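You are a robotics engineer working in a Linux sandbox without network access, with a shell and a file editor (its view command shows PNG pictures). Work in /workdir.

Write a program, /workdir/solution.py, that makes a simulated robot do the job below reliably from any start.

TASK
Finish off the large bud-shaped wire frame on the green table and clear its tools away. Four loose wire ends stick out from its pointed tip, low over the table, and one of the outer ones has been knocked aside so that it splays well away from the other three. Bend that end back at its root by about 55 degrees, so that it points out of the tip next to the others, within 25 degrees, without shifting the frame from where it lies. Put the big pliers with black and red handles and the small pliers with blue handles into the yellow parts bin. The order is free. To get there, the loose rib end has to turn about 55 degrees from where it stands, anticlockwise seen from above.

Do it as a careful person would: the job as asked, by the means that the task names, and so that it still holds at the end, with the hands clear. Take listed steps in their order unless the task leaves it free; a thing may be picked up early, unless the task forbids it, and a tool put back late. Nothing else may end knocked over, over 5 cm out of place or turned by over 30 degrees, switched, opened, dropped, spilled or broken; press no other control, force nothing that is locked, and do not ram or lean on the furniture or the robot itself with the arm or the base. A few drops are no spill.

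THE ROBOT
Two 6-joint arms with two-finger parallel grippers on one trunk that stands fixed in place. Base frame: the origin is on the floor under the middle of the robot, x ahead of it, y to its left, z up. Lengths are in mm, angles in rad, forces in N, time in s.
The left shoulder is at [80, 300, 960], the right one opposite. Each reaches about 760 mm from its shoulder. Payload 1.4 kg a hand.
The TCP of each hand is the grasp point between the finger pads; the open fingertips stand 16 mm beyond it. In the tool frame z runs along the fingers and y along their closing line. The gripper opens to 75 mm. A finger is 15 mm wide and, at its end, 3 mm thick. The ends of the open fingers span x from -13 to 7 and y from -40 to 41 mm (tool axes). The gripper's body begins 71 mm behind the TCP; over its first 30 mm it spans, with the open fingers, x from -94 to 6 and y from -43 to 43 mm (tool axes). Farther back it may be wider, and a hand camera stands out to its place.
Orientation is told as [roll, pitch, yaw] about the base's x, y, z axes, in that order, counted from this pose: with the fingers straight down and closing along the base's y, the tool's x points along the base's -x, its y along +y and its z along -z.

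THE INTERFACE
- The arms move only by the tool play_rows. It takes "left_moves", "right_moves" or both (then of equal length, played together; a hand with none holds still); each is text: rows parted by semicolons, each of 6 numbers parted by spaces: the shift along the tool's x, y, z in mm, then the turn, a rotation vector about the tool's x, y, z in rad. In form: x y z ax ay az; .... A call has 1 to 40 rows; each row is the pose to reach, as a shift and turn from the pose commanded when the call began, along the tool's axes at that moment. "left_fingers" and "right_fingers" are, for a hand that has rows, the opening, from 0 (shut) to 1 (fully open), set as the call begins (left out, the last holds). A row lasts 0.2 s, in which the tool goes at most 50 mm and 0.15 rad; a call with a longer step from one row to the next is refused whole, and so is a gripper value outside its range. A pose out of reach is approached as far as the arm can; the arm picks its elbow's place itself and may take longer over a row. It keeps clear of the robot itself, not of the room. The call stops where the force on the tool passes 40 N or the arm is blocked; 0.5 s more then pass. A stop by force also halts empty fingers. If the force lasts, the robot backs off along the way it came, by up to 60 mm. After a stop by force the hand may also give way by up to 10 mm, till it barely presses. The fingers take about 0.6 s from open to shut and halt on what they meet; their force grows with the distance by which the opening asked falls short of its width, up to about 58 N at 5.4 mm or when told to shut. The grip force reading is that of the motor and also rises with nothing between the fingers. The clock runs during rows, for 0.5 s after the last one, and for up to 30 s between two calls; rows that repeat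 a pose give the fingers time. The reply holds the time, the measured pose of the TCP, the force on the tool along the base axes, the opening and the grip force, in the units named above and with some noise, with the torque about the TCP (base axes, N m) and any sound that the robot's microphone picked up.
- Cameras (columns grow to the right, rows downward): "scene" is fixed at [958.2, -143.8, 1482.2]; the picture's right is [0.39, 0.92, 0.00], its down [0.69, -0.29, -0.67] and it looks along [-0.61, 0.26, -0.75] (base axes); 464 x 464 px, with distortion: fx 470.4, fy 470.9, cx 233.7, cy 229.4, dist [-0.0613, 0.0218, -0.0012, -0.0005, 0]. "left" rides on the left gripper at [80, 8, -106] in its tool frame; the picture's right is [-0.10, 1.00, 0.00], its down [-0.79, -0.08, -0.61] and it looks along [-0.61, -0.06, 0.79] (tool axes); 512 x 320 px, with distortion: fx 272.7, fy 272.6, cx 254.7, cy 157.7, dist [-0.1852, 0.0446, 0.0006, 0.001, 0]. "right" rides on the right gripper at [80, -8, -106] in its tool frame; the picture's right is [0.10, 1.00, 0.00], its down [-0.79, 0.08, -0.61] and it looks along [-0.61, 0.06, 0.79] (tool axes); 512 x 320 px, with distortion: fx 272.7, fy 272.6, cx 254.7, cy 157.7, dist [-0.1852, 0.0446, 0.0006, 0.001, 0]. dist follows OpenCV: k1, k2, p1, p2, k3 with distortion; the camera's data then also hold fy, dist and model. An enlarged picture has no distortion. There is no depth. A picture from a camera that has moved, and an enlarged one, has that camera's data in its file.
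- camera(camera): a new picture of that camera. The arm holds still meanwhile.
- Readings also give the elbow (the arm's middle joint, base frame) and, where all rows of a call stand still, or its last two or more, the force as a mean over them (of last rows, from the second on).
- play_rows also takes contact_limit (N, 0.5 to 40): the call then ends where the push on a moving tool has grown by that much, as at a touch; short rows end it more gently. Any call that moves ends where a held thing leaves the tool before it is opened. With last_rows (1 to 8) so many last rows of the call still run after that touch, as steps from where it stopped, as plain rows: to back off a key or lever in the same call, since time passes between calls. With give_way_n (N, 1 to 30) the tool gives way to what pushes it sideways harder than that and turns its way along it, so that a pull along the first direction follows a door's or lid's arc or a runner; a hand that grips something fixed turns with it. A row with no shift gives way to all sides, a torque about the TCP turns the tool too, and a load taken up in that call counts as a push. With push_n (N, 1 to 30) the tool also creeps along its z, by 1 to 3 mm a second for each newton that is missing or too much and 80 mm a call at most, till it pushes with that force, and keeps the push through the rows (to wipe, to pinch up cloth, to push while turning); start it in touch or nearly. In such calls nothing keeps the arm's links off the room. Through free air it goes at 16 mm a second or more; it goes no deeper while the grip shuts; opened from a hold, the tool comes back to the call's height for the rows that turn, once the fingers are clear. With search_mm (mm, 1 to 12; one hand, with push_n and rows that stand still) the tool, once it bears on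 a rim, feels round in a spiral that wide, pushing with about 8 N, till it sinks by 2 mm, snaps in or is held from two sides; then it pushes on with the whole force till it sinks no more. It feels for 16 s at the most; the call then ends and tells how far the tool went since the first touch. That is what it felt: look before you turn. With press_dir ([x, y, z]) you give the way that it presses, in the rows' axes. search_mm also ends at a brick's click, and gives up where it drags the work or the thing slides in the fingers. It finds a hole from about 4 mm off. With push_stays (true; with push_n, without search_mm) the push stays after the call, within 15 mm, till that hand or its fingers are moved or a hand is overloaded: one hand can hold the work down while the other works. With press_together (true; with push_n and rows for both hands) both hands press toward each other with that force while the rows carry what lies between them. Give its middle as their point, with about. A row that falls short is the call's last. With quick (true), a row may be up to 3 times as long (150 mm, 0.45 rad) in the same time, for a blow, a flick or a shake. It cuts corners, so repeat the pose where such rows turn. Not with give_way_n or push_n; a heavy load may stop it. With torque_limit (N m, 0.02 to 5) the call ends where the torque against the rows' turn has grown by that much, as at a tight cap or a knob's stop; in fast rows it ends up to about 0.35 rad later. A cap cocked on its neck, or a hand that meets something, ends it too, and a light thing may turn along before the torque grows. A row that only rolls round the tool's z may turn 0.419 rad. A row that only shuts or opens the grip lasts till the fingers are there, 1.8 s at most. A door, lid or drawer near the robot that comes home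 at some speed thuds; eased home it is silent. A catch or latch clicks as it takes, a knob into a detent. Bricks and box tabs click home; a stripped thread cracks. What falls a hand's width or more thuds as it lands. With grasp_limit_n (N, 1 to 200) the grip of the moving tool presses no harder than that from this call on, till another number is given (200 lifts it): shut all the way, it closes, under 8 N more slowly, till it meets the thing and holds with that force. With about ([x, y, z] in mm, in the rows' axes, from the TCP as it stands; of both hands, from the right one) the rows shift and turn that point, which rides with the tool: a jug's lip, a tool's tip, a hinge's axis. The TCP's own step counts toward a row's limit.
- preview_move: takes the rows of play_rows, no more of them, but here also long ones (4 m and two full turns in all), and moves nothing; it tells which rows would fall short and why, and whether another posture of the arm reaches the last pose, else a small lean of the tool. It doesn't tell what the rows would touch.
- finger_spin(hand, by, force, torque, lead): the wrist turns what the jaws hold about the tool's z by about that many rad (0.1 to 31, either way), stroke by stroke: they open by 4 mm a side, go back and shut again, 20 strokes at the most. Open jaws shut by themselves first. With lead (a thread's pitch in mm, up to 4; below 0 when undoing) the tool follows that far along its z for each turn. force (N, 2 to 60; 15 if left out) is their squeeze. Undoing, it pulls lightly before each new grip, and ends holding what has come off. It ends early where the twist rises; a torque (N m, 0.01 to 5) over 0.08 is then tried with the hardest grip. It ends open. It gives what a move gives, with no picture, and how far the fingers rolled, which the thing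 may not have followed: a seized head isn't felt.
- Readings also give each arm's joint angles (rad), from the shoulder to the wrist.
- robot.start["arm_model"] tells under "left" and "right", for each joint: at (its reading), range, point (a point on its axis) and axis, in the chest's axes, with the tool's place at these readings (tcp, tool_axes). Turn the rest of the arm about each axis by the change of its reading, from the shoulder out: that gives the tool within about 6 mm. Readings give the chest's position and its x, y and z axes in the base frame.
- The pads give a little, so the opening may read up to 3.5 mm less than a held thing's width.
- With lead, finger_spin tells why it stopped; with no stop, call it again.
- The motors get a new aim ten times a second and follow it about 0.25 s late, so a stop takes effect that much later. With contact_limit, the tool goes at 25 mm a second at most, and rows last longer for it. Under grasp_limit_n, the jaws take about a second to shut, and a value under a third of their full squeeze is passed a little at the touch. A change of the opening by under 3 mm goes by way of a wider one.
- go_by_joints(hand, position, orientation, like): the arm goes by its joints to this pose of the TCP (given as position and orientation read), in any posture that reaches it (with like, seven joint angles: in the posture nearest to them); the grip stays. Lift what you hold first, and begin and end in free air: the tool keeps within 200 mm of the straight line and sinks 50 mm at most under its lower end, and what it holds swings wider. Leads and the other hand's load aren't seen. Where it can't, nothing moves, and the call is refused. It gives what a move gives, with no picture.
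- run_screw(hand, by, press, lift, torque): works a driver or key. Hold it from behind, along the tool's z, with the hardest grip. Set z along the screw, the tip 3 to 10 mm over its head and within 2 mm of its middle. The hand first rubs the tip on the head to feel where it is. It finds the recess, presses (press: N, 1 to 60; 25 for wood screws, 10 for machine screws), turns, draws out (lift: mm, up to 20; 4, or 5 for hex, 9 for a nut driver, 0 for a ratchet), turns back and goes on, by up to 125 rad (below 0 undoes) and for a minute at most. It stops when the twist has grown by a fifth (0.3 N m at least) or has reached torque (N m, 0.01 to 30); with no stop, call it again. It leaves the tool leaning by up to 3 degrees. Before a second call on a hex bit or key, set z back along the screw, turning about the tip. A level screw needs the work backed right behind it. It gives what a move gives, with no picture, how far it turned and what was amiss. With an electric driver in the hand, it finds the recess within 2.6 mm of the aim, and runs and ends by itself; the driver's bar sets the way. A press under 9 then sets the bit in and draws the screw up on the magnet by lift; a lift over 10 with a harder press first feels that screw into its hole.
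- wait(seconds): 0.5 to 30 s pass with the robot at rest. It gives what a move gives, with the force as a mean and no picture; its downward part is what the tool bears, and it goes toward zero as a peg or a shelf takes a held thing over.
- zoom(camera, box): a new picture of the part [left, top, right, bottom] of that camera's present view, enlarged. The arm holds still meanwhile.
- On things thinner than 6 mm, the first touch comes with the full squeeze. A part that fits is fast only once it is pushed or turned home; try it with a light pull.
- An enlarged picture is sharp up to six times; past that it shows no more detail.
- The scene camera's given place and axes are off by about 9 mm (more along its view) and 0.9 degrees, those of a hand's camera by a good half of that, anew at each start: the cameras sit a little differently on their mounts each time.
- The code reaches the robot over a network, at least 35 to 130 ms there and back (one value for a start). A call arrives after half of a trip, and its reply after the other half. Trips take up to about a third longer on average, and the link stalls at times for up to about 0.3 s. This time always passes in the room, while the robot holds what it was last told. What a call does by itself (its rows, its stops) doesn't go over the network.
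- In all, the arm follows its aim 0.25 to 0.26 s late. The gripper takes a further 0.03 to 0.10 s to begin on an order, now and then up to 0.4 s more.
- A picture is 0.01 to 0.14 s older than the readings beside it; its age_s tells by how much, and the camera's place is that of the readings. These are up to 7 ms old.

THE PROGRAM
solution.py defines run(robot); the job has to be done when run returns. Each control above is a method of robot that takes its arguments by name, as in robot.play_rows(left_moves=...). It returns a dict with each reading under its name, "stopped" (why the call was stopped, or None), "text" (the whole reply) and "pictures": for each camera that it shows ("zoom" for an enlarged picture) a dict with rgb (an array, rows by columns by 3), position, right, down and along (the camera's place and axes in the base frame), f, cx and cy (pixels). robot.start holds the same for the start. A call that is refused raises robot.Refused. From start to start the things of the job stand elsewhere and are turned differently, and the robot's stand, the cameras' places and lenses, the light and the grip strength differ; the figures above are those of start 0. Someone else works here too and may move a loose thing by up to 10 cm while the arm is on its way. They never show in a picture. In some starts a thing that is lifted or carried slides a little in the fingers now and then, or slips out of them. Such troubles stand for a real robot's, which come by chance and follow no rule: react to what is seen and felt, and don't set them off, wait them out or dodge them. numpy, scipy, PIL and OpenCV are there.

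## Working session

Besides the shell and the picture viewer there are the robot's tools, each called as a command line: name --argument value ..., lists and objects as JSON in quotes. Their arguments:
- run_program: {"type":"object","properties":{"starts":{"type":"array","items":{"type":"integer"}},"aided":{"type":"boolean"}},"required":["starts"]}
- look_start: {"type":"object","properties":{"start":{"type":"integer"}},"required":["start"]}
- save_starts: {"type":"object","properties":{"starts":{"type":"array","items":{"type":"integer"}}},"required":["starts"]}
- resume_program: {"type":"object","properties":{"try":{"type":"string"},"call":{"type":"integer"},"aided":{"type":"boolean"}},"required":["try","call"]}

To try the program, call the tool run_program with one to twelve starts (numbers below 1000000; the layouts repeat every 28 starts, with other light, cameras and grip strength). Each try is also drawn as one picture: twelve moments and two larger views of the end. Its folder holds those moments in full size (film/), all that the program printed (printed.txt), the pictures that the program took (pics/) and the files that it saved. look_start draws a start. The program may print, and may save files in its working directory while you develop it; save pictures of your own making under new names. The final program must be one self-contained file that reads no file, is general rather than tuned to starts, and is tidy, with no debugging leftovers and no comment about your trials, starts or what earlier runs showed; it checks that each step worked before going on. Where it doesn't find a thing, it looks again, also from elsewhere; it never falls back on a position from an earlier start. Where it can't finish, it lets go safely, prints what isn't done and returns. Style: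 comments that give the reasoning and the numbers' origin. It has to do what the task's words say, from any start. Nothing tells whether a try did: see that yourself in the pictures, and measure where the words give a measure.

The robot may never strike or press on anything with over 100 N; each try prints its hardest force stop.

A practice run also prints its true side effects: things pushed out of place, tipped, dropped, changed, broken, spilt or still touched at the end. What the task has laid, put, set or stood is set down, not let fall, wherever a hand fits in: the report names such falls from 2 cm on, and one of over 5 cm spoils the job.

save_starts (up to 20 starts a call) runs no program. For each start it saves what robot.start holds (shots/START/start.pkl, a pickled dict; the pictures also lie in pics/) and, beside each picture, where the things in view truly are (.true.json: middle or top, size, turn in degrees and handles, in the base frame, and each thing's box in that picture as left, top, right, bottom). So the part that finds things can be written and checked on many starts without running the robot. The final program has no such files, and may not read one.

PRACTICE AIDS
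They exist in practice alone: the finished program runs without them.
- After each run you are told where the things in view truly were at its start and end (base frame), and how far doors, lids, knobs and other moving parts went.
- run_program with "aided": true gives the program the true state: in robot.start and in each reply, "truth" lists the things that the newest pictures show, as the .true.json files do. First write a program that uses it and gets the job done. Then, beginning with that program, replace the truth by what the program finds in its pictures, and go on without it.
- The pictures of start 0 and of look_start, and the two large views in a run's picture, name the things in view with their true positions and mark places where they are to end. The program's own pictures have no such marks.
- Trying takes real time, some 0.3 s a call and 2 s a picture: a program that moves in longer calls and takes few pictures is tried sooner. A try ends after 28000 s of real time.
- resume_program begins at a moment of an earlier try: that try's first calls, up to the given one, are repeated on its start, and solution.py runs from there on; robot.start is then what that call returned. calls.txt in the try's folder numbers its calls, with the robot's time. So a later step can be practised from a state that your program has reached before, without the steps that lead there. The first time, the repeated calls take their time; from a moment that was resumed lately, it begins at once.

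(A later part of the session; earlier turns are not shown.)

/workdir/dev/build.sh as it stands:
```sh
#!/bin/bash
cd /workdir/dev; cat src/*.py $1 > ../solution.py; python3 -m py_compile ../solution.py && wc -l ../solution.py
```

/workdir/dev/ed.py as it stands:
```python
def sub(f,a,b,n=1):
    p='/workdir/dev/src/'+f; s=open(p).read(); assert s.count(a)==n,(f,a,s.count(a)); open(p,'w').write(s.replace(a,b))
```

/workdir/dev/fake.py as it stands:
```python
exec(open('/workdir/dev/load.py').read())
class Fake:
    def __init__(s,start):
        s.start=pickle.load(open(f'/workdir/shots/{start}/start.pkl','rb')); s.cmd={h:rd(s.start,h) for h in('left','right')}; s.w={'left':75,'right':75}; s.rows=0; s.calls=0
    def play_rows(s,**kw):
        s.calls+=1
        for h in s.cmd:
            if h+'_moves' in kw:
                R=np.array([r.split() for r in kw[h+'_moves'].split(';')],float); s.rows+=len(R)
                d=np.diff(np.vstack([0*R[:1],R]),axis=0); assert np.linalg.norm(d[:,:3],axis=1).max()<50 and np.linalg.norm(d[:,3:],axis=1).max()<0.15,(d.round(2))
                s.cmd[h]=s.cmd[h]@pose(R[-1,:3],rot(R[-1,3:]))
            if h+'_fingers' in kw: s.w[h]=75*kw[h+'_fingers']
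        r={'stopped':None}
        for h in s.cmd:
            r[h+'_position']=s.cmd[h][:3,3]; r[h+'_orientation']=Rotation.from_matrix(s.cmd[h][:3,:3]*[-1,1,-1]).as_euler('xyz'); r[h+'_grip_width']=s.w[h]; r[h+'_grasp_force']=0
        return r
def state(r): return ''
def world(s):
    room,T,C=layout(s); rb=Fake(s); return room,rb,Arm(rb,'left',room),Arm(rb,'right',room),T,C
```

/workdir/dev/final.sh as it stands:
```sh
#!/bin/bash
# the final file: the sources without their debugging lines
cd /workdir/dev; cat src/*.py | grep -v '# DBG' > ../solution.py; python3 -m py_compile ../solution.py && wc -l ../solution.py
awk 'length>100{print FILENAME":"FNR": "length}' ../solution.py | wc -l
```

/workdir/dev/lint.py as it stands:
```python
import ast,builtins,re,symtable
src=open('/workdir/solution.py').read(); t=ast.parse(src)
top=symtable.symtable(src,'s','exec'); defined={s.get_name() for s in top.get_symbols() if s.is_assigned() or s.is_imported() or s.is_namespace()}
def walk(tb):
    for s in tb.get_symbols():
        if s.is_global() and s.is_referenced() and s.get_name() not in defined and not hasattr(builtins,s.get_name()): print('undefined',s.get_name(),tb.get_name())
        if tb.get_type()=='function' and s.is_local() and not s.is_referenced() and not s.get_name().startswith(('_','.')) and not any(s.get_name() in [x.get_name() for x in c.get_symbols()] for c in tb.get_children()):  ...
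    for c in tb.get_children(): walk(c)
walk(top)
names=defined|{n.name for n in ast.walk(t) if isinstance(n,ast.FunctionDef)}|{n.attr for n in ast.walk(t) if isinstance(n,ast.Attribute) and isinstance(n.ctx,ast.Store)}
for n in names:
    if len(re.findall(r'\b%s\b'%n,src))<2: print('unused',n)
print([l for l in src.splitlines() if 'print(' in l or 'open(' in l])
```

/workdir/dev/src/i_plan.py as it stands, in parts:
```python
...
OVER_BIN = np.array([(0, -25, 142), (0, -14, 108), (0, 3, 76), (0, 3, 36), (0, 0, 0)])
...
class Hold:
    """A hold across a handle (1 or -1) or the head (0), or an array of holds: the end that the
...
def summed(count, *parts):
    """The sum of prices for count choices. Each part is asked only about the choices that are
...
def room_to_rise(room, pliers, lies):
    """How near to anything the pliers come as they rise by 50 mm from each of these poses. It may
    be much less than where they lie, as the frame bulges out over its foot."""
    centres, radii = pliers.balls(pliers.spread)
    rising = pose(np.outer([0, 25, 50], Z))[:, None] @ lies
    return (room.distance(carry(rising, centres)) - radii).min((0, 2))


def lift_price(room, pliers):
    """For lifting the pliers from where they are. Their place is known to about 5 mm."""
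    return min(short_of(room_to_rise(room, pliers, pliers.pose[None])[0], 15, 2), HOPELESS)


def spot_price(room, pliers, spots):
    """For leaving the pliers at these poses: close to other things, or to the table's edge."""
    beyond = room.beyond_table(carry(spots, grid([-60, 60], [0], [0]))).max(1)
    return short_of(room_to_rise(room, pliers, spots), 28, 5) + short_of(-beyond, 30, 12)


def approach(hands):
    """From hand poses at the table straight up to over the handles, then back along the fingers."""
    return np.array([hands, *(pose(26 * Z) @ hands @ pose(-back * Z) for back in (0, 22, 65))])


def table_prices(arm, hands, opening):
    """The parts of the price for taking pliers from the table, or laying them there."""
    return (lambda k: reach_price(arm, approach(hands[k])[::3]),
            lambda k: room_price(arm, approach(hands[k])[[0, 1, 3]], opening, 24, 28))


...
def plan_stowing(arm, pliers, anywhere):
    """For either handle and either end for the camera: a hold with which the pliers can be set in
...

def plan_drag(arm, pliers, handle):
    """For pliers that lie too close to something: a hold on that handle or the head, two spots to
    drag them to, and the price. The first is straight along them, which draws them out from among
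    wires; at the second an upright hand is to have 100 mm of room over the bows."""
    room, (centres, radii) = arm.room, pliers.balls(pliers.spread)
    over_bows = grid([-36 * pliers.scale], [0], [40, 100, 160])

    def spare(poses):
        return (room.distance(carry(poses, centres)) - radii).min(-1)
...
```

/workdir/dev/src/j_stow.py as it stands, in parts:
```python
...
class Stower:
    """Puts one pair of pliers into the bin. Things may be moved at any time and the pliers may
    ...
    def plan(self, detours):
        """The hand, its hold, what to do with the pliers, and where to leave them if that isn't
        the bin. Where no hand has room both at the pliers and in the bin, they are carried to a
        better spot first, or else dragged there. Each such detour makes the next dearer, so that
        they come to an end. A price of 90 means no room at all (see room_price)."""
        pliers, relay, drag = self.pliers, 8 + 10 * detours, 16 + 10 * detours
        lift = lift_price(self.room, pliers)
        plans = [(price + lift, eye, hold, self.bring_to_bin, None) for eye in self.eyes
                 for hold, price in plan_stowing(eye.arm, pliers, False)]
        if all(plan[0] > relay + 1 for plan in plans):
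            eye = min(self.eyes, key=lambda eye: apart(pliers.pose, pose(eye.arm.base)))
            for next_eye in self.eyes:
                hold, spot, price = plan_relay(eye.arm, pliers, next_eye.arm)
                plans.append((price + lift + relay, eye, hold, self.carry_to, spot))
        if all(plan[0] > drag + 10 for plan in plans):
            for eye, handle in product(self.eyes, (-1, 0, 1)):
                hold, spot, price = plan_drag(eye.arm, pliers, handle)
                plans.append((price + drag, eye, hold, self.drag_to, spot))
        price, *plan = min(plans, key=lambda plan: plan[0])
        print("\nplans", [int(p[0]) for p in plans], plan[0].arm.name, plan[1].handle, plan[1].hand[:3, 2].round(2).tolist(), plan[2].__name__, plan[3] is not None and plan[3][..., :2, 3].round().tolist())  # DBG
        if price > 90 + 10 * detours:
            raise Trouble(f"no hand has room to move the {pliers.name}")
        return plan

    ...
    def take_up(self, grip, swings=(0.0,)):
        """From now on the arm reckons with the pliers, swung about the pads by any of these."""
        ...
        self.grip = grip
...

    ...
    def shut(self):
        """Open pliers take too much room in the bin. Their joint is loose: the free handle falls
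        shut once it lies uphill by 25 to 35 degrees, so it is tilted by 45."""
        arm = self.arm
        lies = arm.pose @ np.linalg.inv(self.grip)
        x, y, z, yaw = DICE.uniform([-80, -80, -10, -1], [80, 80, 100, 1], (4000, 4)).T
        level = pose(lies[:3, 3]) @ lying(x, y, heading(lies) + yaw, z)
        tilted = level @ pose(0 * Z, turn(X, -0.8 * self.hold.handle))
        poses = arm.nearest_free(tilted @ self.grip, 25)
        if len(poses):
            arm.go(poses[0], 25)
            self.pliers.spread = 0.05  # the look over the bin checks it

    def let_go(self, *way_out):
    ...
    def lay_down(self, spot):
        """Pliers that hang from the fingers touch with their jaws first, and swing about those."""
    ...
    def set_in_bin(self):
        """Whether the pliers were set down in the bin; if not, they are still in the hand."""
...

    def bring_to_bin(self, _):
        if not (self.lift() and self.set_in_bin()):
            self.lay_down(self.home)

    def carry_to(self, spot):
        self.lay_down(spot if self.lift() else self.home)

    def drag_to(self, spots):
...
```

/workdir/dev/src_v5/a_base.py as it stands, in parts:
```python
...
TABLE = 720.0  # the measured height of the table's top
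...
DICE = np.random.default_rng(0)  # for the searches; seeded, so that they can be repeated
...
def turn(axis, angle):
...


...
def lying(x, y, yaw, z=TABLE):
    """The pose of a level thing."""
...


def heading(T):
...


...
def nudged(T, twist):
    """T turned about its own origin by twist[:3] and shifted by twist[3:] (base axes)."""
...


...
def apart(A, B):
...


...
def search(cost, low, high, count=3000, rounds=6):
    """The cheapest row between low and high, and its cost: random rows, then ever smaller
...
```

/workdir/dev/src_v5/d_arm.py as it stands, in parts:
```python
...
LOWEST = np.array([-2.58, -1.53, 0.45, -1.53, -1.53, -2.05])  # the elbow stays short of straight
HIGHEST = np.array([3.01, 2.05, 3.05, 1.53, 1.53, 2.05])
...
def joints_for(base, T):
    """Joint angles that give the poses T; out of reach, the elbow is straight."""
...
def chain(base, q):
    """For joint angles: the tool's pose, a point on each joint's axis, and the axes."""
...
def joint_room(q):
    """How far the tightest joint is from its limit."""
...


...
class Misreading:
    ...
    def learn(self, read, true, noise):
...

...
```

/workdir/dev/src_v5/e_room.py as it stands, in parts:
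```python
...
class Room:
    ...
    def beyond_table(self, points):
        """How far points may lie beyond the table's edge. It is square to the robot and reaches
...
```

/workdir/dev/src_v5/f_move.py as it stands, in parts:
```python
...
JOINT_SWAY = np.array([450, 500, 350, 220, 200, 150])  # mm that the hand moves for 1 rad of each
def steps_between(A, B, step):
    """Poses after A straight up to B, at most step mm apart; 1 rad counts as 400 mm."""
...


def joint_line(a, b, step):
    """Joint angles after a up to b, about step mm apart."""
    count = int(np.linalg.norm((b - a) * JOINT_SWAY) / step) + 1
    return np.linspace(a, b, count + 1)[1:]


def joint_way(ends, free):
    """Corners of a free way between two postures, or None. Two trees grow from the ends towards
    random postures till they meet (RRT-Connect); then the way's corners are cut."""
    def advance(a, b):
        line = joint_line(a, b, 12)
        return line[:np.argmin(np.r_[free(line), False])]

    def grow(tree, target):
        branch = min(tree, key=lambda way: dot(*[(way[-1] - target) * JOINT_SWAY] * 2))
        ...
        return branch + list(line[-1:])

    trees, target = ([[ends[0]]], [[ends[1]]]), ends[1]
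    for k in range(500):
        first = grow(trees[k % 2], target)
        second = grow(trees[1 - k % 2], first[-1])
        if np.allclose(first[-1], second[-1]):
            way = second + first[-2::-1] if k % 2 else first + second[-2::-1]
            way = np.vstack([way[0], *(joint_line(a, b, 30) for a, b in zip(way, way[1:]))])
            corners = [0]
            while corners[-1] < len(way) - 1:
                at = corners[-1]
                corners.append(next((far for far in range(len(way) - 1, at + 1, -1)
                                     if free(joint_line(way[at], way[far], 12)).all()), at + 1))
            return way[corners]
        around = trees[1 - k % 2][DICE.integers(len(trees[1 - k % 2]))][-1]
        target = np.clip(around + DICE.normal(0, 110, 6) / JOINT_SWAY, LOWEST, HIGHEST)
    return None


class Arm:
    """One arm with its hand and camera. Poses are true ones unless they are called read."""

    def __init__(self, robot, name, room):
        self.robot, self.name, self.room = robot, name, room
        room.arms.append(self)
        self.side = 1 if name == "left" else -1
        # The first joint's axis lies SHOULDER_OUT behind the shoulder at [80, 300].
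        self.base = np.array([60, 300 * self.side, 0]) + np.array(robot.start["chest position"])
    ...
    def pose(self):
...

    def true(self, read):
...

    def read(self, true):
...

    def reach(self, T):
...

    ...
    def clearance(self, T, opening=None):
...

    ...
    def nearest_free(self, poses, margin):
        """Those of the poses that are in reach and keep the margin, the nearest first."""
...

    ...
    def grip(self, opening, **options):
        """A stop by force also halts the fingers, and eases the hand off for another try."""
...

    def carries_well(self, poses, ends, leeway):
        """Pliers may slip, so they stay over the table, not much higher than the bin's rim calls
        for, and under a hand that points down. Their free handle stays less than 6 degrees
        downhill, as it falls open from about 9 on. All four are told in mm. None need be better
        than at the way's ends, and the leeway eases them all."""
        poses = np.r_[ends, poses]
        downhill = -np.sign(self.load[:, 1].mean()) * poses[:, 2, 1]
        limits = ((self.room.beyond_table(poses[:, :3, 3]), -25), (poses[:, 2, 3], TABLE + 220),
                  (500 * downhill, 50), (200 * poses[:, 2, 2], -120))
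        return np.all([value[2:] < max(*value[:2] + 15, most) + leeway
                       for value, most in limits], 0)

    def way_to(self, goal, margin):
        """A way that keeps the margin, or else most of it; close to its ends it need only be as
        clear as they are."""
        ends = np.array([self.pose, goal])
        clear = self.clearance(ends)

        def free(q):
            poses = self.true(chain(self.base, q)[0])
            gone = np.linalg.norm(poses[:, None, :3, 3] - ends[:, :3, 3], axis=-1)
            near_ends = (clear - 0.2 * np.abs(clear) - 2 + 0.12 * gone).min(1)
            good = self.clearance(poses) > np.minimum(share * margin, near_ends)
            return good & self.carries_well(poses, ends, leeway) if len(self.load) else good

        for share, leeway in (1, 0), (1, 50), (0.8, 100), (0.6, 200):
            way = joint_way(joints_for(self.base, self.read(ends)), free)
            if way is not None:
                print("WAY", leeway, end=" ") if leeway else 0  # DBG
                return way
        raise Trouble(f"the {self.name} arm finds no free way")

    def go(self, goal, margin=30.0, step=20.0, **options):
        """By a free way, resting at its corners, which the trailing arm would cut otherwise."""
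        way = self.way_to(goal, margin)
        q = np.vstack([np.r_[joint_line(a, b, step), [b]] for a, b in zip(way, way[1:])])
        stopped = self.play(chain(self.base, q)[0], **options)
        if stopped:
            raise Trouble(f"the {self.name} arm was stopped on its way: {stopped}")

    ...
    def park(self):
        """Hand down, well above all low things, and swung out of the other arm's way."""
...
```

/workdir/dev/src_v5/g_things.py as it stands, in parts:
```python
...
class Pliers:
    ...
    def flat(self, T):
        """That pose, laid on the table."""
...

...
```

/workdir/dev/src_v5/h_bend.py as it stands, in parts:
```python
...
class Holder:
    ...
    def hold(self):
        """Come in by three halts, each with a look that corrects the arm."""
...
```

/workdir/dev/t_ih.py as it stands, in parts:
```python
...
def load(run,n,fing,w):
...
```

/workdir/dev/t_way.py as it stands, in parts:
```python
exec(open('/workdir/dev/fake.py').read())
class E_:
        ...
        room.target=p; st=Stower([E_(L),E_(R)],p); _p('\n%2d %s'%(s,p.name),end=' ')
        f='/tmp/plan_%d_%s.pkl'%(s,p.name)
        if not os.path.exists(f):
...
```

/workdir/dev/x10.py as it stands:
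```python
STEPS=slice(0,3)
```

```bash
cd /workdir/dev; cat > t_way2.py <<'E'
exec(open('/workdir/dev/fake.py').read())
import builtins,os
_p=builtins.print
def print(*a,**k): pass
class E_:
    def __init__(s,arm): s.arm=arm; s.room=arm.room
def put(rb,arm,T):
    rb.cmd[arm.name]=T; arm.reply=rb.play_rows()
def cw(self,poses,ends,lee):
    poses = np.r_[ends, poses]
    downhill = -np.sign(self.load[:, 1].mean()) * poses[:, 2, 1]
    limits = ((self.room.beyond_table(poses[:, :3, 3]), -25), (poses[:, 2, 3], TABLE + 220),(500 * downhill, 50), (200 * poses[:, 2, 2], -120))
    return np.all([value[2:] < max(*value[:2] + 15, most) + l for (value, most),l in zip(limits,lee)], 0)
def tryway(self,goal,lee,cart,margin=25):
    ends = np.array([self.pose, goal]); clear = self.clearance(ends)
    def topose(c): 
        c=c*JOINT_SWAY
        return pose(c[...,:3],turn(Z,c[...,3]/200)@turn(Y,np.pi+c[...,4]/200)@turn(X,c[...,5]/200))
    def free(q):
        poses = topose(q) if cart else self.true(chain(self.base, q)[0])
        gone = np.linalg.norm(poses[:, None, :3, 3] - ends[:, :3, 3], axis=-1)
        near_ends = (clear - 0.2 * np.abs(clear) - 2 + 0.12 * gone).min(1)
        good = self.clearance(poses) > np.minimum(margin, near_ends)
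        if cart: good&=self.reach(poses)>0
        return good & cw(self,poses, ends, lee)
    e=joints_for(self.base, self.read(ends))
    if cart:
        eu=Rotation.from_matrix(ends[:,:3,:3]).as_euler('ZYX'); 
        R=ends[:,:3,:3]; yaw=np.arctan2(-R[:,1,0],-R[:,0,0]); yaw=e[:,0]+(yaw-e[:,0]+np.pi)%(2*np.pi)-np.pi
        L=turn(Z,-yaw)@R; pitch=np.arctan2(L[:,2,0],-L[:,0,0]); M=turn(Y,-np.pi-pitch)@L; lean=np.arctan2(M[:,2,1],M[:,1,1])
        e=np.c_[ends[:,:3,3],200*np.c_[yaw,pitch,lean]]/JOINT_SWAY
        assert np.abs(topose(e)-ends).max()<1e-3
        g=globals(); lo,hi=LOWEST.copy(),HIGHEST.copy()
        src=open('/workdir/dev/src/f_move.py').read(); src=src[src.index('def joint_way'):src.index('class Arm')].replace('LOWEST, HIGHEST','-99, 99').replace('joint_way','cart_way'); exec(src,g)
        return cart_way(e,free) is not None
    return joint_way(e, free) is not None
for s in sys.argv[1:]:
    s,n=s.split(':'); s=int(s)
    room,rb,L,R,T,C=world(s); L.park(); R.park()
    p=room.pliers[n=='blue']
    if n=='blue': room.pliers[0].pose=None
    room.target=p; st=Stower([E_(L),E_(R)],p); _p('\n%2d %s'%(s,p.name),end=' ')
    name,p.pose,hd,end=pickle.load(open('/tmp/plan_%d_%s.pkl'%(s,p.name),'rb')); hold=Hold.__new__(Hold); hold.__dict__=hd|{'pliers':p}
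    arm=st.arm=L if name=='left' else R; st.hold=hold; _p(name,end=' ')
    for sh in 0,1:
        p.spread=0.05+0.15*sh
        put(rb,arm,approach(p.pose@hold.grip(p.spread))[2]); arm.opening=0; st.take_up(hold.grip(p.spread)); t0=time.time()
        if sh: _p('| shut',end=' '); st.shut()
        goal=room.bin@pose(OVER_BIN[0])@end@hold.grip(0.05)
        t0=time.time(); _p('cart',int(tryway(arm,goal,(0,0,0,0),1)),'%.0fs'%(time.time()-t0),end=' ')
        _p(''.join(str(int(tryway(arm,goal,lee,0))) for lee in ((0,0,0,0),(50,0,0,0),(0,50,0,0),(0,0,50,0),(50,50,0,50))),end=' ',flush=True)
E
(OMP_NUM_THREADS=1 timeout 570 python3 t_way2.py 0:big 2:blue 4:blue 5:big 9:big 3:blue 8:blue > /tmp/r0.txt 2>&1 &); OMP_NUM_THREADS=1 timeout 570 python3 t_way2.py 16:big 16:blue 20:blue 21:blue 22:big 24:big 19:blue > /tmp/r1.txt 2>&1; sleep 20; cat /tmp/r0.txt /tmp/r1.txt | grep -v '^$' | cut -c1-220
```

```text
 0 big left cart 1 0s 11101 | shut cart 1 1s 01101 
 2 blue left cart 1 2s 11111 | shut cart 1 1s 11011 
 4 blue left cart 1 4s 00101 | shut cart 1 0s 11111 
 5 big left cart 1 1s 01100 | shut cart 0 6s 00100 
 9 big left cart 1 1s 01111 | shut cart 1 3s 00001 
 3 blue left cart 1 0s 00111 | shut cart 1 0s 00111 
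 8 blue left cart 1 1s 11111 | shut cart 0 7s 01101 
16 big right cart 0 7s 10101 | shut cart 0 7s 11101 
16 blue left cart 1 6s 00100 | shut cart 1 3s 10001 
20 blue left cart 1 2s 01101 | shut cart 1 1s 01001 
21 blue left cart 1 3s 10101 | shut cart 1 2s 10000 
22 big left cart 1 1s 00001 | shut cart 1 1s 01001 
24 big left cart 1 2s 11111 | shut cart 1 1s 00101 
19 blue left cart 1 1s 01101 | shut cart 1 1s 11111 
```

```bash
cd /workdir/dev; grep -n "joint_line\|way_to\|joint_way" src/*.py; python3 - <<'E'
from ed import sub
sub('f_move.py','''def joint_line(a, b, step):
    """Joint angles after a up to b, about step mm apart."""
    count = int(np.linalg.norm((b - a) * JOINT_SWAY) / step) + 1
    return np.linspace(a, b, count + 1)[1:]


def joint_way(ends, free):
    """Corners of a free way between two postures, or None. Two trees grow from the ends towards
    random postures till they meet (RRT-Connect); then the way's corners are cut."""
    def advance(a, b):
        line = joint_line(a, b, 12)
''','''def joint_way(ends, free, leg):
    """Corners of a free way of legs between two postures, or None. Two trees grow from the ends
    towards random postures till they meet (RRT-Connect); then the way's corners are cut."""
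    def advance(a, b):
        line = leg(a, b, 12)
''')
sub('f_move.py','*(joint_line(a, b, 30) for','*(leg(a, b, 30) for')
sub('f_move.py','if free(joint_line(way[at], way[far], 12)).all()','if free(leg(way[at], way[far], 12)).all()')
sub('f_move.py','''    def carries_well(self, poses, ends, leeway):
        """Pliers may slip, so they stay over the table, not much higher than the bin's rim calls
        for, and under a hand that points down. Their free handle stays less than 6 degrees
        downhill, as it falls open from about 9 on. All four are told in mm. None need be better
        than at the way's ends, and the leeway eases them all."""''','''    def leg(self, a, b, step):
        """Joint angles after a up to b, about step mm apart. An empty hand goes by its joints; a
        loaded one goes straight, which keeps the load as level as it is at the ends."""
        if len(self.load):
            ends = chain(self.base, np.array([a, b]))[0]
            return joints_for(self.base, np.array(steps_between(*ends, step)))
        return np.linspace(a, b, int(np.linalg.norm((b - a) * JOINT_SWAY) / step) + 2)[1:]

    def carries_well(self, poses, ends, leeway):
        """Pliers may slip, so they stay over the table, not much higher than the bin's rim calls
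        for, and under a hand that points down. Their free handle stays less than 4 degrees
        downhill, as it falls open from about 9 on. All four are told in mm. None need be better
        than at the way's ends, and the leeway eases them all."""''')
sub('f_move.py','(500 * downhill, 50)','(1500 * downhill, 100)')
sub('f_move.py','''        clear = self.clearance(ends)

''','''        clear, reach = self.clearance(ends), min(*self.reach(ends), 0) - 0.01

''')
sub('f_move.py','''            good = self.clearance(poses) > np.minimum(share * margin, near_ends)
''','''            good = self.clearance(poses) > np.minimum(share * margin, near_ends)
            good &= joint_room(q) > reach
''')
sub('f_move.py','self.read(ends)), free)','self.read(ends)), free, self.leg)')
sub('f_move.py','np.r_[joint_line(a, b, step), [b]]','np.r_[self.leg(a, b, step), [b]]')
E
grep -n "joint_line" src/*.py
(OMP_NUM_THREADS=1 timeout 400 python3 t_way.py 0 1 2 3 4 5 6 7 8 9 > /tmp/r0.txt 2>&1 &); OMP_NUM_THREADS=1 timeout 400 python3 t_way.py 14 15 16 17 18 19 20 21 22 23 24 > /tmp/r1.txt 2>&1; sleep 3; cat /tmp/r0.txt /tmp/r1.txt | grep -v '^$' | cut -c1-220
```

```text
src/f_move.py:15:def joint_line(a, b, step):
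src/f_move.py:21:def joint_way(ends, free):
src/f_move.py:25:        line = joint_line(a, b, 12)
src/f_move.py:40:            way = np.vstack([way[0], *(joint_line(a, b, 30) for a, b in zip(way, way[1:]))])
src/f_move.py:45:                                     if free(joint_line(way[at], way[far], 12)).all()), at + 1))
src/f_move.py:218:    def way_to(self, goal, margin):
src/f_move.py:232:            way = joint_way(joints_for(self.base, self.read(ends)), free)
src/f_move.py:240:        way = self.way_to(goal, margin)
src/f_move.py:241:        q = np.vstack([np.r_[joint_line(a, b, step), [b]] for a, b in zip(way, way[1:])])
 0 big left ok 0s | shut True [WAY 50] ok 8s | over bin True 
 0 blue left ok 5s | shut True ok 1s | over bin True 
 1 big right ok 1s | shut True ok 1s | over bin True 
 1 blue right ok 1s | shut True ok 1s | over bin True 
 2 big right ok 1s | shut True ok 3s | over bin True 
 2 blue left ok 2s | shut True ok 2s | over bin True 
 3 big right ok 2s | shut True ok 1s | over bin False 
 3 blue left ok 0s | shut True ok 1s | over bin True 
 4 big left ok 1s | shut True ok 1s | over bin True 
 4 blue left ok 3s | shut True ok 2s | over bin True 
 5 big left ok 1s | shut True [WAY 50] ok 9s | over bin True 
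 5 blue left ok 0s | shut True ok 4s | over bin True 
 6 big left ok 0s | shut True ok 2s | over bin True 
 6 blue left ok 1s | shut True ok 0s | over bin True 
 7 big left ok 1s | shut True ok 1s | over bin True 
 7 blue left ok 3s | shut True ok 1s | over bin True 
 8 big left ok 1s | shut True [WAY 50] ok 9s | over bin True 
 8 blue left ok 2s | shut True ok 3s | over bin True 
 9 big left ok 1s | shut True ok 2s | over bin True 
 9 blue left [WAY 100] ok 25s | shut True [WAY 50] ok 16s | over bin True 
14 big left ok 1s | shut True ok 1s | over bin True 
14 blue left ok 7s | shut True ok 1s | over bin True 
15 big left ok 0s | shut True ok 1s | over bin True 
15 blue left ok 1s | shut True ok 0s | over bin True 
16 big right [WAY 50] ok 14s | shut False [WAY 50] ok 12s | over bin True 
16 blue left ok 8s | shut True ok 2s | over bin True 
17 big left ok 0s | shut True ok 1s | over bin True 
17 blue left ok 10s | shut True ok 1s | over bin True 
18 big left ok 0s | shut True ok 8s | over bin True 
18 blue left ok 0s | shut True ok 1s | over bin True 
19 big left ok 2s | shut True ok 7s | over bin True 
19 blue left ok 2s | shut True ok 3s | over bin True 
20 big right ok 0s | shut True ok 1s | over bin True 
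20 blue left ok 6s | shut True [WAY 50] ok 11s | over bin True 
21 big left ok 0s | shut True [WAY 50] ok 7s | over bin True 
21 blue left ok 4s | shut True ok 4s | over bin True 
22 big left ok 3s | shut True ok 2s | over bin True 
22 blue left [WAY 50] ok 10s | shut True ok 4s | over bin True 
23 big left ok 0s | shut True ok 1s | over bin True 
23 blue left ok 3s | shut True ok 1s | over bin True 
24 big left ok 0s | shut True ok 1s | over bin True 
24 blue left ok 0s | shut True ok 2s | over bin True 
```

```bash
cd /workdir/dev; python3 - <<'E'
from ed import sub
sub('j_stow.py','''        x, y, z, yaw = DICE.uniform([-80, -80, -10, -1], [80, 80, 100, 1], (4000, 4)).T
        level = pose(lies[:3, 3]) @ lying(x, y, heading(lies) + yaw, z)
        tilted = level @ pose(0 * Z, turn(X, -0.8 * self.hold.handle))
        poses = arm.nearest_free(tilted @ self.grip, 25)
        if len(poses):
            arm.go(poses[0], 25)
            self.pliers.spread = 0.05  # the look over the bin checks it
''','''        for far in 1, 2.5:
            x, y, yaw = far * DICE.uniform(-1, 1, (3, 5000)) * [[80], [80], [1]]
            z = DICE.uniform(lies[2, 3] - 10 * far, max(lies[2, 3] + 30, TABLE + 170), 5000)
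            level = lying(lies[0, 3] + x, lies[1, 3] + y, heading(lies) + yaw, z)
            level = level[self.room.beyond_table(level[:, :3, 3]) < -10]
            tilted = level @ pose(0 * Z, turn(X, -0.8 * self.hold.handle))
            poses = arm.nearest_free(tilted @ self.grip, 25)
            if len(poses):
                arm.go(poses[0], 25)
                self.pliers.spread = 0.05  # the look over the bin checks it
                return
''')
sub('j_stow.py','''        lift = lift_price(self.room, pliers)
''','''        pliers.pose = pliers.flat(pliers.pose)  # from afar, their height is a poor guess
        lift = lift_price(self.room, pliers)
''')
sub('j_stow.py','''    def bring_to_bin(self, _):
        if not (self.lift() and self.set_in_bin()):
            self.lay_down(self.home)

    def carry_to(self, spot):
        self.lay_down(spot if self.lift() else self.home)
''','''    def put_back(self):
        """Straight down again; or, once they have been carried off, on a spot with more room."""
        near = apart(self.arm.pose, self.home) < 120
        self.lay_down(self.home if near else plan_return(self.arm, self.hold, self.home))

    def bring_to_bin(self, _):
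        if not (self.lift() and self.set_in_bin()):
            self.put_back()

    def carry_to(self, spot):
        self.lay_down(spot if self.lift() else self.home)
''')
sub('j_stow.py','''            try:
                self.lay_down(self.home)
''','''            try:
                self.put_back()
''')
sub('i_plan.py','''def plan_drag(arm, pliers, handle):''','''def plan_return(arm, hold, home):
    """A free spot close to where held pliers were taken from."""
    def cost(choices):
        spots = nudged(home, choices @ np.eye(6)[2:5])
        hands = spots @ hold.grip(hold.pliers.spread)
        price = np.abs(choices[:, 0]) + apart(spots, home) / 50
        return price + summed(len(choices), lambda k: spot_price(arm.room, hold.pliers, spots[k]),
                              *table_prices(arm, hands, hold.opening))
    choice, _ = search(cost, [-0.8, -120, -120], [0.8, 120, 120])
    return nudged(home, choice @ np.eye(6)[2:5])


def plan_drag(arm, pliers, handle):''')
E
grep -n "self.home" src/j_stow.py; sed -n '/def nearest_free/,/def play/p' src/f_move.py
cat > t_ret.py <<'E'
exec(open('/workdir/dev/fake.py').read())
room,rb,L,R,T,C=world(0); p=room.pliers[0]; room.target=p; p.pose=lying(440,249,np.radians(8),729.5)
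h,pr=min(plan_stowing(L,p,False),key=lambda x:x[1]); print(pr,lift_price(room,p))
for sp in 0.05,0.5:
    p.spread=sp; t0=time.time(); s=plan_return(L,h,p.pose); print(s[:3,3],np.degrees(heading(s)),room_to_rise(room,p,np.array([p.pose,s])),time.time()-t0)
E
OMP_NUM_THREADS=1 timeout 300 python3 t_ret.py &  OMP_NUM_THREADS=1 timeout 400 python3 t_way.py 0 3 16 21 5; wait
```

```text
30:        self.home = None  # where it took them from
123:                self.home = pliers.flat(pliers.pose)
274:        near = apart(self.arm.pose, self.home) < 120
275:        self.lay_down(self.home if near else plan_return(self.arm, self.hold, self.home))
282:        self.lay_down(spot if self.lift() else self.home)
288:        drawn, last = spots @ np.linalg.inv(self.home) @ first
    def nearest_free(self, poses, margin):
        """Those of the poses that are in reach and keep the margin, the nearest first."""
        poses = poses[self.reach(poses) > 0.1]
        poses = poses[self.clearance(poses) > margin] if len(poses) else poses
        travel = joints_for(self.base, poses) - joints_for(self.base, self.pose)
        return poses[np.argsort(np.linalg.norm(travel, axis=1))]

    def play(self, read_poses, **options):
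0.2651025404437202 0.0
[447.81 251.41 729.5 ] 16.407460141800332 [17.6 27.8] 1.4232687950134277
[446.8  251.38 729.5 ] 21.207361346452622 [ 8.23 27.88] 1.2085585594177246

 0 big left ok 0s | shut True [WAY 50] ok 9s | over bin True 
 0 blue left ok 1s | shut True [WAY 50] ok 8s | over bin True 
 3 big right ok 5s | shut True ok 3s | over bin True 
 3 blue left ok 0s | shut True ok 0s | over bin True 
16 big right ok 6s | shut True [WAY 50] ok 12s | over bin True 
16 blue left [WAY 50] ok 15s | shut True [WAY 50] ok 12s | over bin True 
21 big left ok 0s | shut True [WAY 50] ok 9s | over bin True 
21 blue left [WAY 50] ok 12s | shut True ok 3s | over bin True 
 5 big left ok 1s | shut True ok 4s | over bin True 
 5 blue left ok 0s | shut True ok 1s | over bin True 
```

```bash
cd /workdir/dev; cat > /tmp/e.py <<'E'
exec(open('/workdir/dev/fake.py').read())
room,rb,L,R,T,C=world(0); L.misreading.learn(L.read_pose,L.read_pose,np.eye(6))
print(L.nearest_free(np.zeros((0,4,4)),25).shape)
E
OMP_NUM_THREADS=1 python3 /tmp/e.py 2>&1 | tail -3; ./final.sh; python3 lint.py; ./build.sh "xlib.py x10.py"
```

```text
(0, 4, 4)
2265 ../solution.py
0
unused local at along_line
unused local step wire_points
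unused local across arm_balls
unused local out arm_balls
unused local down arm_balls
unused local T placed
unused local leeway carries_well
unused local step go
unused local pixels find
unused local cost plan_stroke
unused local centres take_up
unused local radii take_up
unused local colours sit_well
unused local near sit_well
['                print(f"Trouble: {trouble}.")', '                print(f"Trouble: {trouble}.")', '            print(f"NOT DONE: {failure}.")']
2342 ../solution.py
```

run_program --starts '[1019,1021,1022,1025,1026,1027]' --aided true

```text
start 1019: the program ran to its end; ended at 828 s after 371 calls; force stops 0; side effects: none; picture: runs/045_start1019/film.png
truly, at the start (base frame, mm): combination pliers middle [428.0, 262.0, 728.0], turned -102.0 degrees; scrap tray top [420.0, -39.0, 724.0], turned -180.0 degrees; small blue pliers middle [404.0, 520.0, 727.0], turned 120.0 degrees; pliers handle middle [456.0, 270.0, 728.0], turned to 1.0 degrees (shut 0.0, open 32.0); pliers handle middle [387.0, 499.0, 726.0], turned to 6.0 degrees (shut 0.0, open 32.0); parts bin middle [420.0, -39.0, 782.0], turned -180.0 degrees; thick wooden mandrel middle [510.0, 581.0, 780.0], turned -180.0 degrees; large wire frame middle [706.0, 184.0, 870.0], turned -180.0 degrees; red lamp cord middle [148.0, -499.0, 1093.0]; upright wire end middle middle [660.0, 616.0, 851.0], turned to -0.0 degrees (shut 0.0, open 178.0); short hooked wire end middle middle [782.0, 190.0, 988.0], turned to 0.0 degrees (shut 0.0, open 178.0); short hooked wire end tip middle [793.0, 189.0, 997.0], turned to -0.0 degrees (shut 0.0, open 178.0); loose rib end tip middle [742.0, -67.0, 777.0], turned to -0.0 degrees (shut 0.0, open 178.0)
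truly, at the end (base frame, mm): loose rib end middle [695.0, 24.0, 758.0], turned to 12.1 degrees (shut 0.0, open 178.0); combination pliers middle [454.0, -56.0, 732.0], turned -86.0 degrees; scrap tray top [424.0, -49.0, 724.0], turned 180.0 degrees; small blue pliers middle [441.0, -54.0, 746.0], turned -94.0 degrees; red lamp cord middle [148.0, -499.0, 1093.0]; thick wooden mandrel middle [510.0, 581.0, 780.0], turned -180.0 degrees; parts bin middle [424.0, -49.0, 782.0], turned 180.0 degrees; large wire frame middle [705.0, 186.0, 870.0], turned -179.0 degrees; pliers handle middle [461.0, -45.0, 743.0], turned to 0.0 degrees (shut 0.0, open 32.0)
truly, parts that move: pliers handle turns from 0 (shut) to 32 (open) degrees: 1 at the start, 1 to 1 on the way, 1 at the end; pliers handle turns from 0 (shut) to 32 (open) degrees: 6 at the start, 6 to 6 on the way, 6 at the end; upright wire end middle turns from 0 (shut) to 178 (open) degrees: -0 at the start, -0 to -0 on the way, -0 at the end; short hooked wire end middle turns from 0 (shut) to 178 (open) degrees: 0 at the start, 0 to 0 on the way, 0 at the end; short hooked wire end tip turns from 0 (shut) to 178 (open) degrees: -0 at the start, -0 to -0 on the way, -0 at the end; loose rib end tip turns from 0 (shut) to 178 (open) degrees: -0 at the start, -0 to -0 on the way, -0 at the end; straight wire end tip turns from 0 (shut) to 178 (open) degrees: -0 at the start, -0 to -0 on the way, -0 at the end; straight wire end middle turns from 0 (shut) to 178 (open) degrees: -0 at the start, -0 to -0 on the way, -0 at the end

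start 1021: the program ran to its end; ended at 1991 s after 895 calls; force stops 0; side effects: none; picture: runs/045_start1021/film.png
truly, at the start (base frame, mm): combination pliers middle [277.0, 156.0, 728.0], turned -100.0 degrees; small blue pliers middle [329.0, 348.0, 727.0], turned -150.0 degrees; pliers handle middle [350.0, 331.0, 726.0], turned to 6.0 degrees (shut 0.0, open 32.0); thick wooden mandrel middle [382.0, 480.0, 780.0], turned -180.0 degrees; parts bin middle [292.0, -140.0, 782.0], turned -180.0 degrees; pliers handle middle [305.0, 165.0, 728.0], turned to 1.0 degrees (shut 0.0, open 32.0); upright wire end tip middle [533.0, 513.0, 879.0], turned to -0.0 degrees (shut 0.0, open 178.0); upright wire end middle middle [532.0, 515.0, 851.0], turned to -0.0 degrees (shut 0.0, open 178.0); upright wire end middle [532.0, 516.0, 828.0], turned to -0.0 degrees (shut 0.0, open 178.0); large wire frame middle [578.0, 84.0, 870.0], turned -180.0 degrees; loose rib end middle middle [544.0, -80.0, 770.0], turned to -0.0 degrees (shut 0.0, open 178.0); small started wire frame middle [512.0, 600.0, 770.0], turned 180.0 degrees
truly, at the end (base frame, mm): loose rib end middle [570.0, -77.0, 757.0], turned to 2.2 degrees (shut 0.0, open 178.0); combination pliers middle [313.0, -146.0, 732.0], turned -89.0 degrees; scrap tray top [292.0, -140.0, 724.0], turned 180.0 degrees; small blue pliers middle [323.0, -146.0, 746.0], turned 88.0 degrees; thick wooden mandrel middle [382.0, 480.0, 780.0], turned -180.0 degrees; small started wire frame middle [512.0, 600.0, 770.0], turned 180.0 degrees; pliers handle middle [303.0, -156.0, 747.0], turned to 0.0 degrees (shut 0.0, open 32.0); parts bin middle [292.0, -140.0, 782.0], turned 180.0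 degrees; loose rib end tip middle [616.0, -166.0, 777.0], turned to -0.1 degrees (shut 0.0, open 178.0); loose rib end tip middle [582.0, -159.0, 752.0], turned to -0.1 degrees (shut 0.0, open 178.0); pliers handle middle [339.0, -131.0, 732.0], turned to 0.9 degrees (shut 0.0, open 32.0); large wire frame middle [578.0, 85.0, 870.0], turned -179.0 degrees; loose rib end tip middle [553.0, -128.0, 759.0], turned to -1.9 degrees (shut 0.0, open 178.0); red lamp cord middle [48.0, -549.0, 1093.0]; loose rib end middle middle [583.0, -121.0, 756.0], turned to -0.1 degrees (shut 0.0, open 178.0); loose rib end middle middle [608.0, -123.0, 771.0], turned to -0.0 degrees (shut 0.0, open 178.0)
truly, parts that move: pliers handle turns from 0 (shut) to 32 (open) degrees: 6 at the start, 6 to 6 on the way, 6 at the end; pliers handle turns from 0 (shut) to 32 (open) degrees: 1 at the start, 1 to 4.8 on the way, 4.8 at the end; upright wire end tip turns from 0 (shut) to 178 (open) degrees: -0 at the start, -0 to -0 on the way, -0 at the end; upright wire end middle turns from 0 (shut) to 178 (open) degrees: -0 at the start, -0 to -0 on the way, -0 at the end; upright wire end turns from 0 (shut) to 178 (open) degrees: -0 at the start, -0 to -0 on the way, -0 at the end; loose rib end middle turns from 0 (shut) to 178 (open) degrees: -0 at the start, -0 to -0 on the way, -0 at the end; raised wire end turns from 0 (shut) to 178 (open) degrees: -0 at the start, -0 to -0 on the way, -0 at the end; raised wire end middle turns from 0 (shut) to 178 (open) degrees: 0 at the start, 0 to 0 on the way, 0 at the end
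Trouble: the parts bin isn't where it was.
Trouble: the parts bin isn't where it was.
Trouble: the parts bin isn't where it was.
Trouble: the parts bin isn't where it was.
Trouble: the parts bin isn't where it was.
Trouble: the parts bin isn't where it was.
Trouble: the parts bin isn't where it was.
Trouble: the parts bin isn't where it was.
Trouble: the parts bin isn't where it was.

start 1022: the program ran to its end; ended at 473 s after 237 calls; force stops 2, the hardest at 40 N; side effects: small blue pliers was let fall 3 cm into its place; picture: runs/045_start1022/film.png
truly, at the start (base frame, mm): combination pliers middle [335.0, 115.0, 728.0], turned 89.0 degrees; scrap tray top [401.0, -140.0, 724.0], turned -180.0 degrees; small blue pliers middle [383.0, 382.0, 727.0], turned -157.0 degrees; parts bin middle [401.0, -140.0, 782.0], turned -180.0 degrees; pliers handle middle [309.0, 101.0, 728.0], turned to 1.0 degrees (shut 0.0, open 32.0); pliers handle middle [401.0, 363.0, 726.0], turned to 6.0 degrees (shut 0.0, open 32.0); red lamp cord middle [98.0, -549.0, 1093.0]
truly, at the end (base frame, mm): loose rib end middle [677.0, -78.0, 757.0], turned to 1.2 degrees (shut 0.0, open 178.0); combination pliers middle [420.0, -151.0, 732.0], turned 90.0 degrees; scrap tray top [401.0, -143.0, 724.0], turned -180.0 degrees; small blue pliers middle [436.0, -147.0, 741.0], turned 97.0 degrees; thick wooden mandrel middle [491.0, 480.0, 780.0], turned -180.0 degrees; red lamp cord middle [98.0, -549.0, 1093.0]; parts bin middle [401.0, -143.0, 782.0], turned -180.0 degrees; pliers handle middle [413.0, -160.0, 739.0], turned to 5.0 degrees (shut 0.0, open 32.0); pliers handle middle [395.0, -165.0, 732.0], turned to 0.4 degrees (shut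 0.0, open 32.0); small started wire frame middle [621.0, 600.0, 770.0], turned 180.0 degrees
truly, parts that move: pliers handle turns from 0 (shut) to 32 (open) degrees: 1 at the start, 0.1 to 1 on the way, 0.1 at the end; pliers handle turns from 0 (shut) to 32 (open) degrees: 6 at the start, 4.9 to 6 on the way, 4.9 at the end; pliers handle turns from 0 (shut) to 32 (open) degrees: 1 at the start, 0.6 to 6 on the way, 5 at the end; raised wire end middle turns from 0 (shut) to 178 (open) degrees: 0 at the start, 0 to 0 on the way, 0 at the end; loose rib end tip turns from 0 (shut) to 178 (open) degrees: -0 at the start, -0 to -0 on the way, -0 at the end; loose rib end middle turns from 0 (shut) to 178 (open) degrees: -0 at the start, -0 to -0 on the way, -0 at the end; raised wire end tip turns from 0 (shut) to 178 (open) degrees: -0 at the start, -0 to -0 on the way, -0 at the end; loose rib end middle turns from 0 (shut) to 178 (open) degrees: -0 at the start, -0 to -0 on the way, -0 at the end

start 1025: the program ran to its end; ended at 1090 s after 518 calls; force stops 0; side effects: none; picture: runs/045_start1025/film.png
truly, at the start (base frame, mm): combination pliers middle [405.0, 148.0, 728.0], turned -81.0 degrees; scrap tray top [420.0, -163.0, 724.0], turned -180.0 degrees; small blue pliers middle [370.0, 375.0, 727.0], turned 93.0 degrees; parts bin middle [420.0, -163.0, 782.0], turned -180.0 degrees; pliers handle middle [346.0, 364.0, 726.0], turned to 6.0 degrees (shut 0.0, open 32.0); pliers handle middle [428.0, 166.0, 728.0], turned to 1.0 degrees (shut 0.0, open 32.0); thick wooden mandrel middle [510.0, 457.0, 780.0], turned -180.0 degrees; upright wire end tip middle [553.0, 556.0, 876.0], turned to -0.0 degrees (shut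 0.0, open 178.0); upright wire end middle middle [555.0, 557.0, 849.0], turned to -0.0 degrees (shut 0.0, open 178.0); upright wire end middle [556.0, 557.0, 827.0], turned to -0.0 degrees (shut 0.0, open 178.0); small started wire frame middle [640.0, 577.0, 770.0], turned 180.0 degrees; large wire frame middle [706.0, 60.0, 870.0], turned -180.0 degrees; red lamp cord middle [148.0, -549.0, 1093.0]; upright wire end tip middle [727.0, 598.0, 882.0], turned to -0.0 degrees (shut 0.0, open 178.0)
truly, at the end (base frame, mm): loose rib end middle [698.0, -102.0, 757.0], turned to 3.2 degrees (shut 0.0, open 178.0); combination pliers middle [437.0, -169.0, 732.0], turned -90.0 degrees; scrap tray top [420.0, -163.0, 724.0], turned 180.0 degrees; small blue pliers middle [433.0, -166.0, 746.0], turned -91.0 degrees; red lamp cord middle [148.0, -549.0, 1093.0]; thick wooden mandrel middle [510.0, 457.0, 780.0], turned -180.0 degrees; parts bin middle [420.0, -163.0, 782.0], turned 180.0 degrees; pliers handle middle [452.0, -155.0, 743.0], turned to -0.0 degrees (shut 0.0, open 32.0); pliers handle middle [462.0, -155.0, 732.0], turned to 0.3 degrees (shut 0.0, open 32.0); small started wire frame middle [640.0, 577.0, 770.0], turned 180.0 degrees
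truly, parts that move: pliers handle turns from 0 (shut) to 32 (open) degrees: 6 at the start, 6 to 6 on the way, 6 at the end; pliers handle turns from 0 (shut) to 32 (open) degrees: 1 at the start, 1 to 1 on the way, 1 at the end; upright wire end tip turns from 0 (shut) to 178 (open) degrees: -0 at the start, -0 to -0 on the way, -0 at the end; upright wire end middle turns from 0 (shut) to 178 (open) degrees: -0 at the start, -0 to -0 on the way, -0 at the end; upright wire end turns from 0 (shut) to 178 (open) degrees: -0 at the start, -0 to -0 on the way, -0 at the end; upright wire end tip turns from 0 (shut) to 178 (open) degrees: -0 at the start, -0 to -0 on the way, -0 at the end; straight wire end tip turns from 0 (shut) to 178 (open) degrees: -0 at the start, -0 to -0 on the way, -0 at the end; straight wire end middle turns from 0 (shut) to 178 (open) degrees: -0 at the start, -0 to -0 on the way, -0 at the end
Trouble: the big pliers slipped out of the hand.
Trouble: the big pliers slipped out of the hand.
Trouble: the big pliers slipped out of the hand.

start 1026: the program ran to its end; ended at 560 s after 275 calls; force stops 0; side effects: none; picture: runs/045_start1026/film.png
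truly, at the start (base frame, mm): combination pliers middle [344.0, 138.0, 728.0], turned -100.0 degrees; scrap tray top [399.0, -190.0, 724.0], turned -180.0 degrees; small blue pliers middle [374.0, 347.0, 727.0], turned 161.0 degrees; pliers handle middle [375.0, 320.0, 726.0], turned to 6.0 degrees (shut 0.0, open 32.0); parts bin middle [399.0, -190.0, 782.0], turned -180.0 degrees; thick wooden mandrel middle [489.0, 430.0, 780.0], turned -180.0 degrees; pliers handle middle [371.0, 147.0, 728.0], turned to 1.0 degrees (shut 0.0, open 32.0); upright wire end middle middle [534.0, 530.0, 849.0], turned to -0.0 degrees (shut 0.0, open 178.0); upright wire end middle [535.0, 530.0, 827.0], turned to -0.0 degrees (shut 0.0, open 178.0); upright wire end tip middle [640.0, 463.0, 879.0], turned to -0.0 degrees (shut 0.0, open 178.0); small started wire frame middle [619.0, 550.0, 770.0], turned 180.0 degrees; large wire frame middle [685.0, 34.0, 870.0], turned -180.0 degrees; upright wire end middle middle [704.0, 570.0, 852.0], turned to 0.0 degrees (shut 0.0, open 178.0); upright wire end tip middle [706.0, 571.0, 882.0], turned to -0.0 degrees (shut 0.0, open 178.0)
truly, at the end (base frame, mm): loose rib end middle [677.0, -129.0, 757.0], turned to 0.2 degrees (shut 0.0, open 178.0); combination pliers middle [416.0, -198.0, 732.0], turned -89.0 degrees; scrap tray top [399.0, -191.0, 724.0], turned 180.0 degrees; small blue pliers middle [439.0, -162.0, 745.0], turned 98.0 degrees; thick wooden mandrel middle [489.0, 430.0, 780.0], turned -180.0 degrees; parts bin middle [399.0, -191.0, 782.0], turned 180.0 degrees; red lamp cord middle [98.0, -599.0, 1093.0]; pliers handle middle [423.0, -176.0, 737.0], turned to -0.0 degrees (shut 0.0, open 32.0); pliers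 handle middle [442.0, -183.0, 732.0], turned to 1.1 degrees (shut 0.0, open 32.0); small started wire frame middle [619.0, 550.0, 770.0], turned 180.0 degrees
truly, parts that move: pliers handle turns from 0 (shut) to 32 (open) degrees: 6 at the start, 6 to 6 on the way, 6 at the end; pliers handle turns from 0 (shut) to 32 (open) degrees: 1 at the start, 1 to 1.2 on the way, 1.2 at the end; upright wire end middle turns from 0 (shut) to 178 (open) degrees: -0 at the start, -0 to -0 on the way, -0 at the end; upright wire end turns from 0 (shut) to 178 (open) degrees: -0 at the start, -0 to -0 on the way, -0 at the end; upright wire end tip turns from 0 (shut) to 178 (open) degrees: -0 at the start, -0 to -0 on the way, -0 at the end; upright wire end middle turns from 0 (shut) to 178 (open) degrees: 0 at the start, 0 to 0 on the way, 0 at the end; upright wire end tip turns from 0 (shut) to 178 (open) degrees: -0 at the start, -0 to -0 on the way, -0 at the end; straight wire end tip turns from 0 (shut) to 178 (open) degrees: -0 at the start, -0 to -0 on the way, -0 at the end

start 1027: the program ran to its end; ended at 505 s after 235 calls; force stops 0; side effects: none; picture: runs/045_start1027/film.png
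truly, at the start (base frame, mm): combination pliers middle [321.0, 156.0, 728.0], turned 79.0 degrees; scrap tray top [370.0, -114.0, 724.0], turned -180.0 degrees; small blue pliers middle [349.0, 410.0, 727.0], turned 23.0 degrees; pliers handle middle [331.0, 430.0, 726.0], turned to 6.0 degrees (shut 0.0, open 32.0); parts bin middle [370.0, -114.0, 782.0], turned -180.0 degrees; thick wooden mandrel middle [460.0, 506.0, 780.0], turned -180.0 degrees; pliers handle middle [293.0, 148.0, 728.0], turned to 1.0 degrees (shut 0.0, open 32.0); upright wire end tip middle [611.0, 539.0, 879.0], turned to -0.0 degrees (shut 0.0, open 178.0); large wire frame middle [656.0, 110.0, 870.0], turned -180.0 degrees; upright wire end middle middle [610.0, 541.0, 851.0], turned to -0.0 degrees (shut 0.0, open 178.0); small started wire frame middle [590.0, 626.0, 770.0], turned 180.0 degrees; red lamp cord middle [98.0, -549.0, 1093.0]
truly, at the end (base frame, mm): loose rib end middle [647.0, -53.0, 757.0], turned to -4.6 degrees (shut 0.0, open 178.0); combination pliers middle [396.0, -118.0, 732.0], turned 92.0 degrees; scrap tray top [370.0, -114.0, 724.0], turned 180.0 degrees; small blue pliers middle [385.0, -107.0, 746.0], turned -94.0 degrees; thick wooden mandrel middle [460.0, 506.0, 780.0], turned -180.0 degrees; red lamp cord middle [98.0, -549.0, 1093.0]; parts bin middle [370.0, -114.0, 782.0], turned 180.0 degrees; pliers handle middle [370.0, -133.0, 732.0], turned to 1.9 degrees (shut 0.0, open 32.0); small started wire frame middle [590.0, 626.0, 770.0], turned 180.0 degrees; pliers handle middle [405.0, -97.0, 747.0], turned to -0.0 degrees (shut 0.0, open 32.0); large wire frame middle [657.0, 110.0, 870.0], turned 180.0 degrees
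truly, parts that move: pliers handle turns from 0 (shut) to 32 (open) degrees: 6 at the start, 6 to 6 on the way, 6 at the end; pliers handle turns from 0 (shut) to 32 (open) degrees: 1 at the start, 1 to 1 on the way, 1 at the end; upright wire end tip turns from 0 (shut) to 178 (open) degrees: -0 at the start, -0 to -0 on the way, -0 at the end; upright wire end middle turns from 0 (shut) to 178 (open) degrees: -0 at the start, -0 to -0 on the way, -0 at the end; straight wire end tip turns from 0 (shut) to 178 (open) degrees: -0 at the start, -0 to -0 on the way, -0 at the end; loose rib end tip turns from 0 (shut) to 178 (open) degrees: -0 at the start, -0 to -0 on the way, -0 at the end; loose rib end middle turns from 0 (shut) to 178 (open) degrees: -0 at the start, -0 to -0 on the way, -0 at the end; short hooked wire end middle turns from 0 (shut) to 178 (open) degrees: 0 at the start, 0 to 0 on the way, 0 at the end
```

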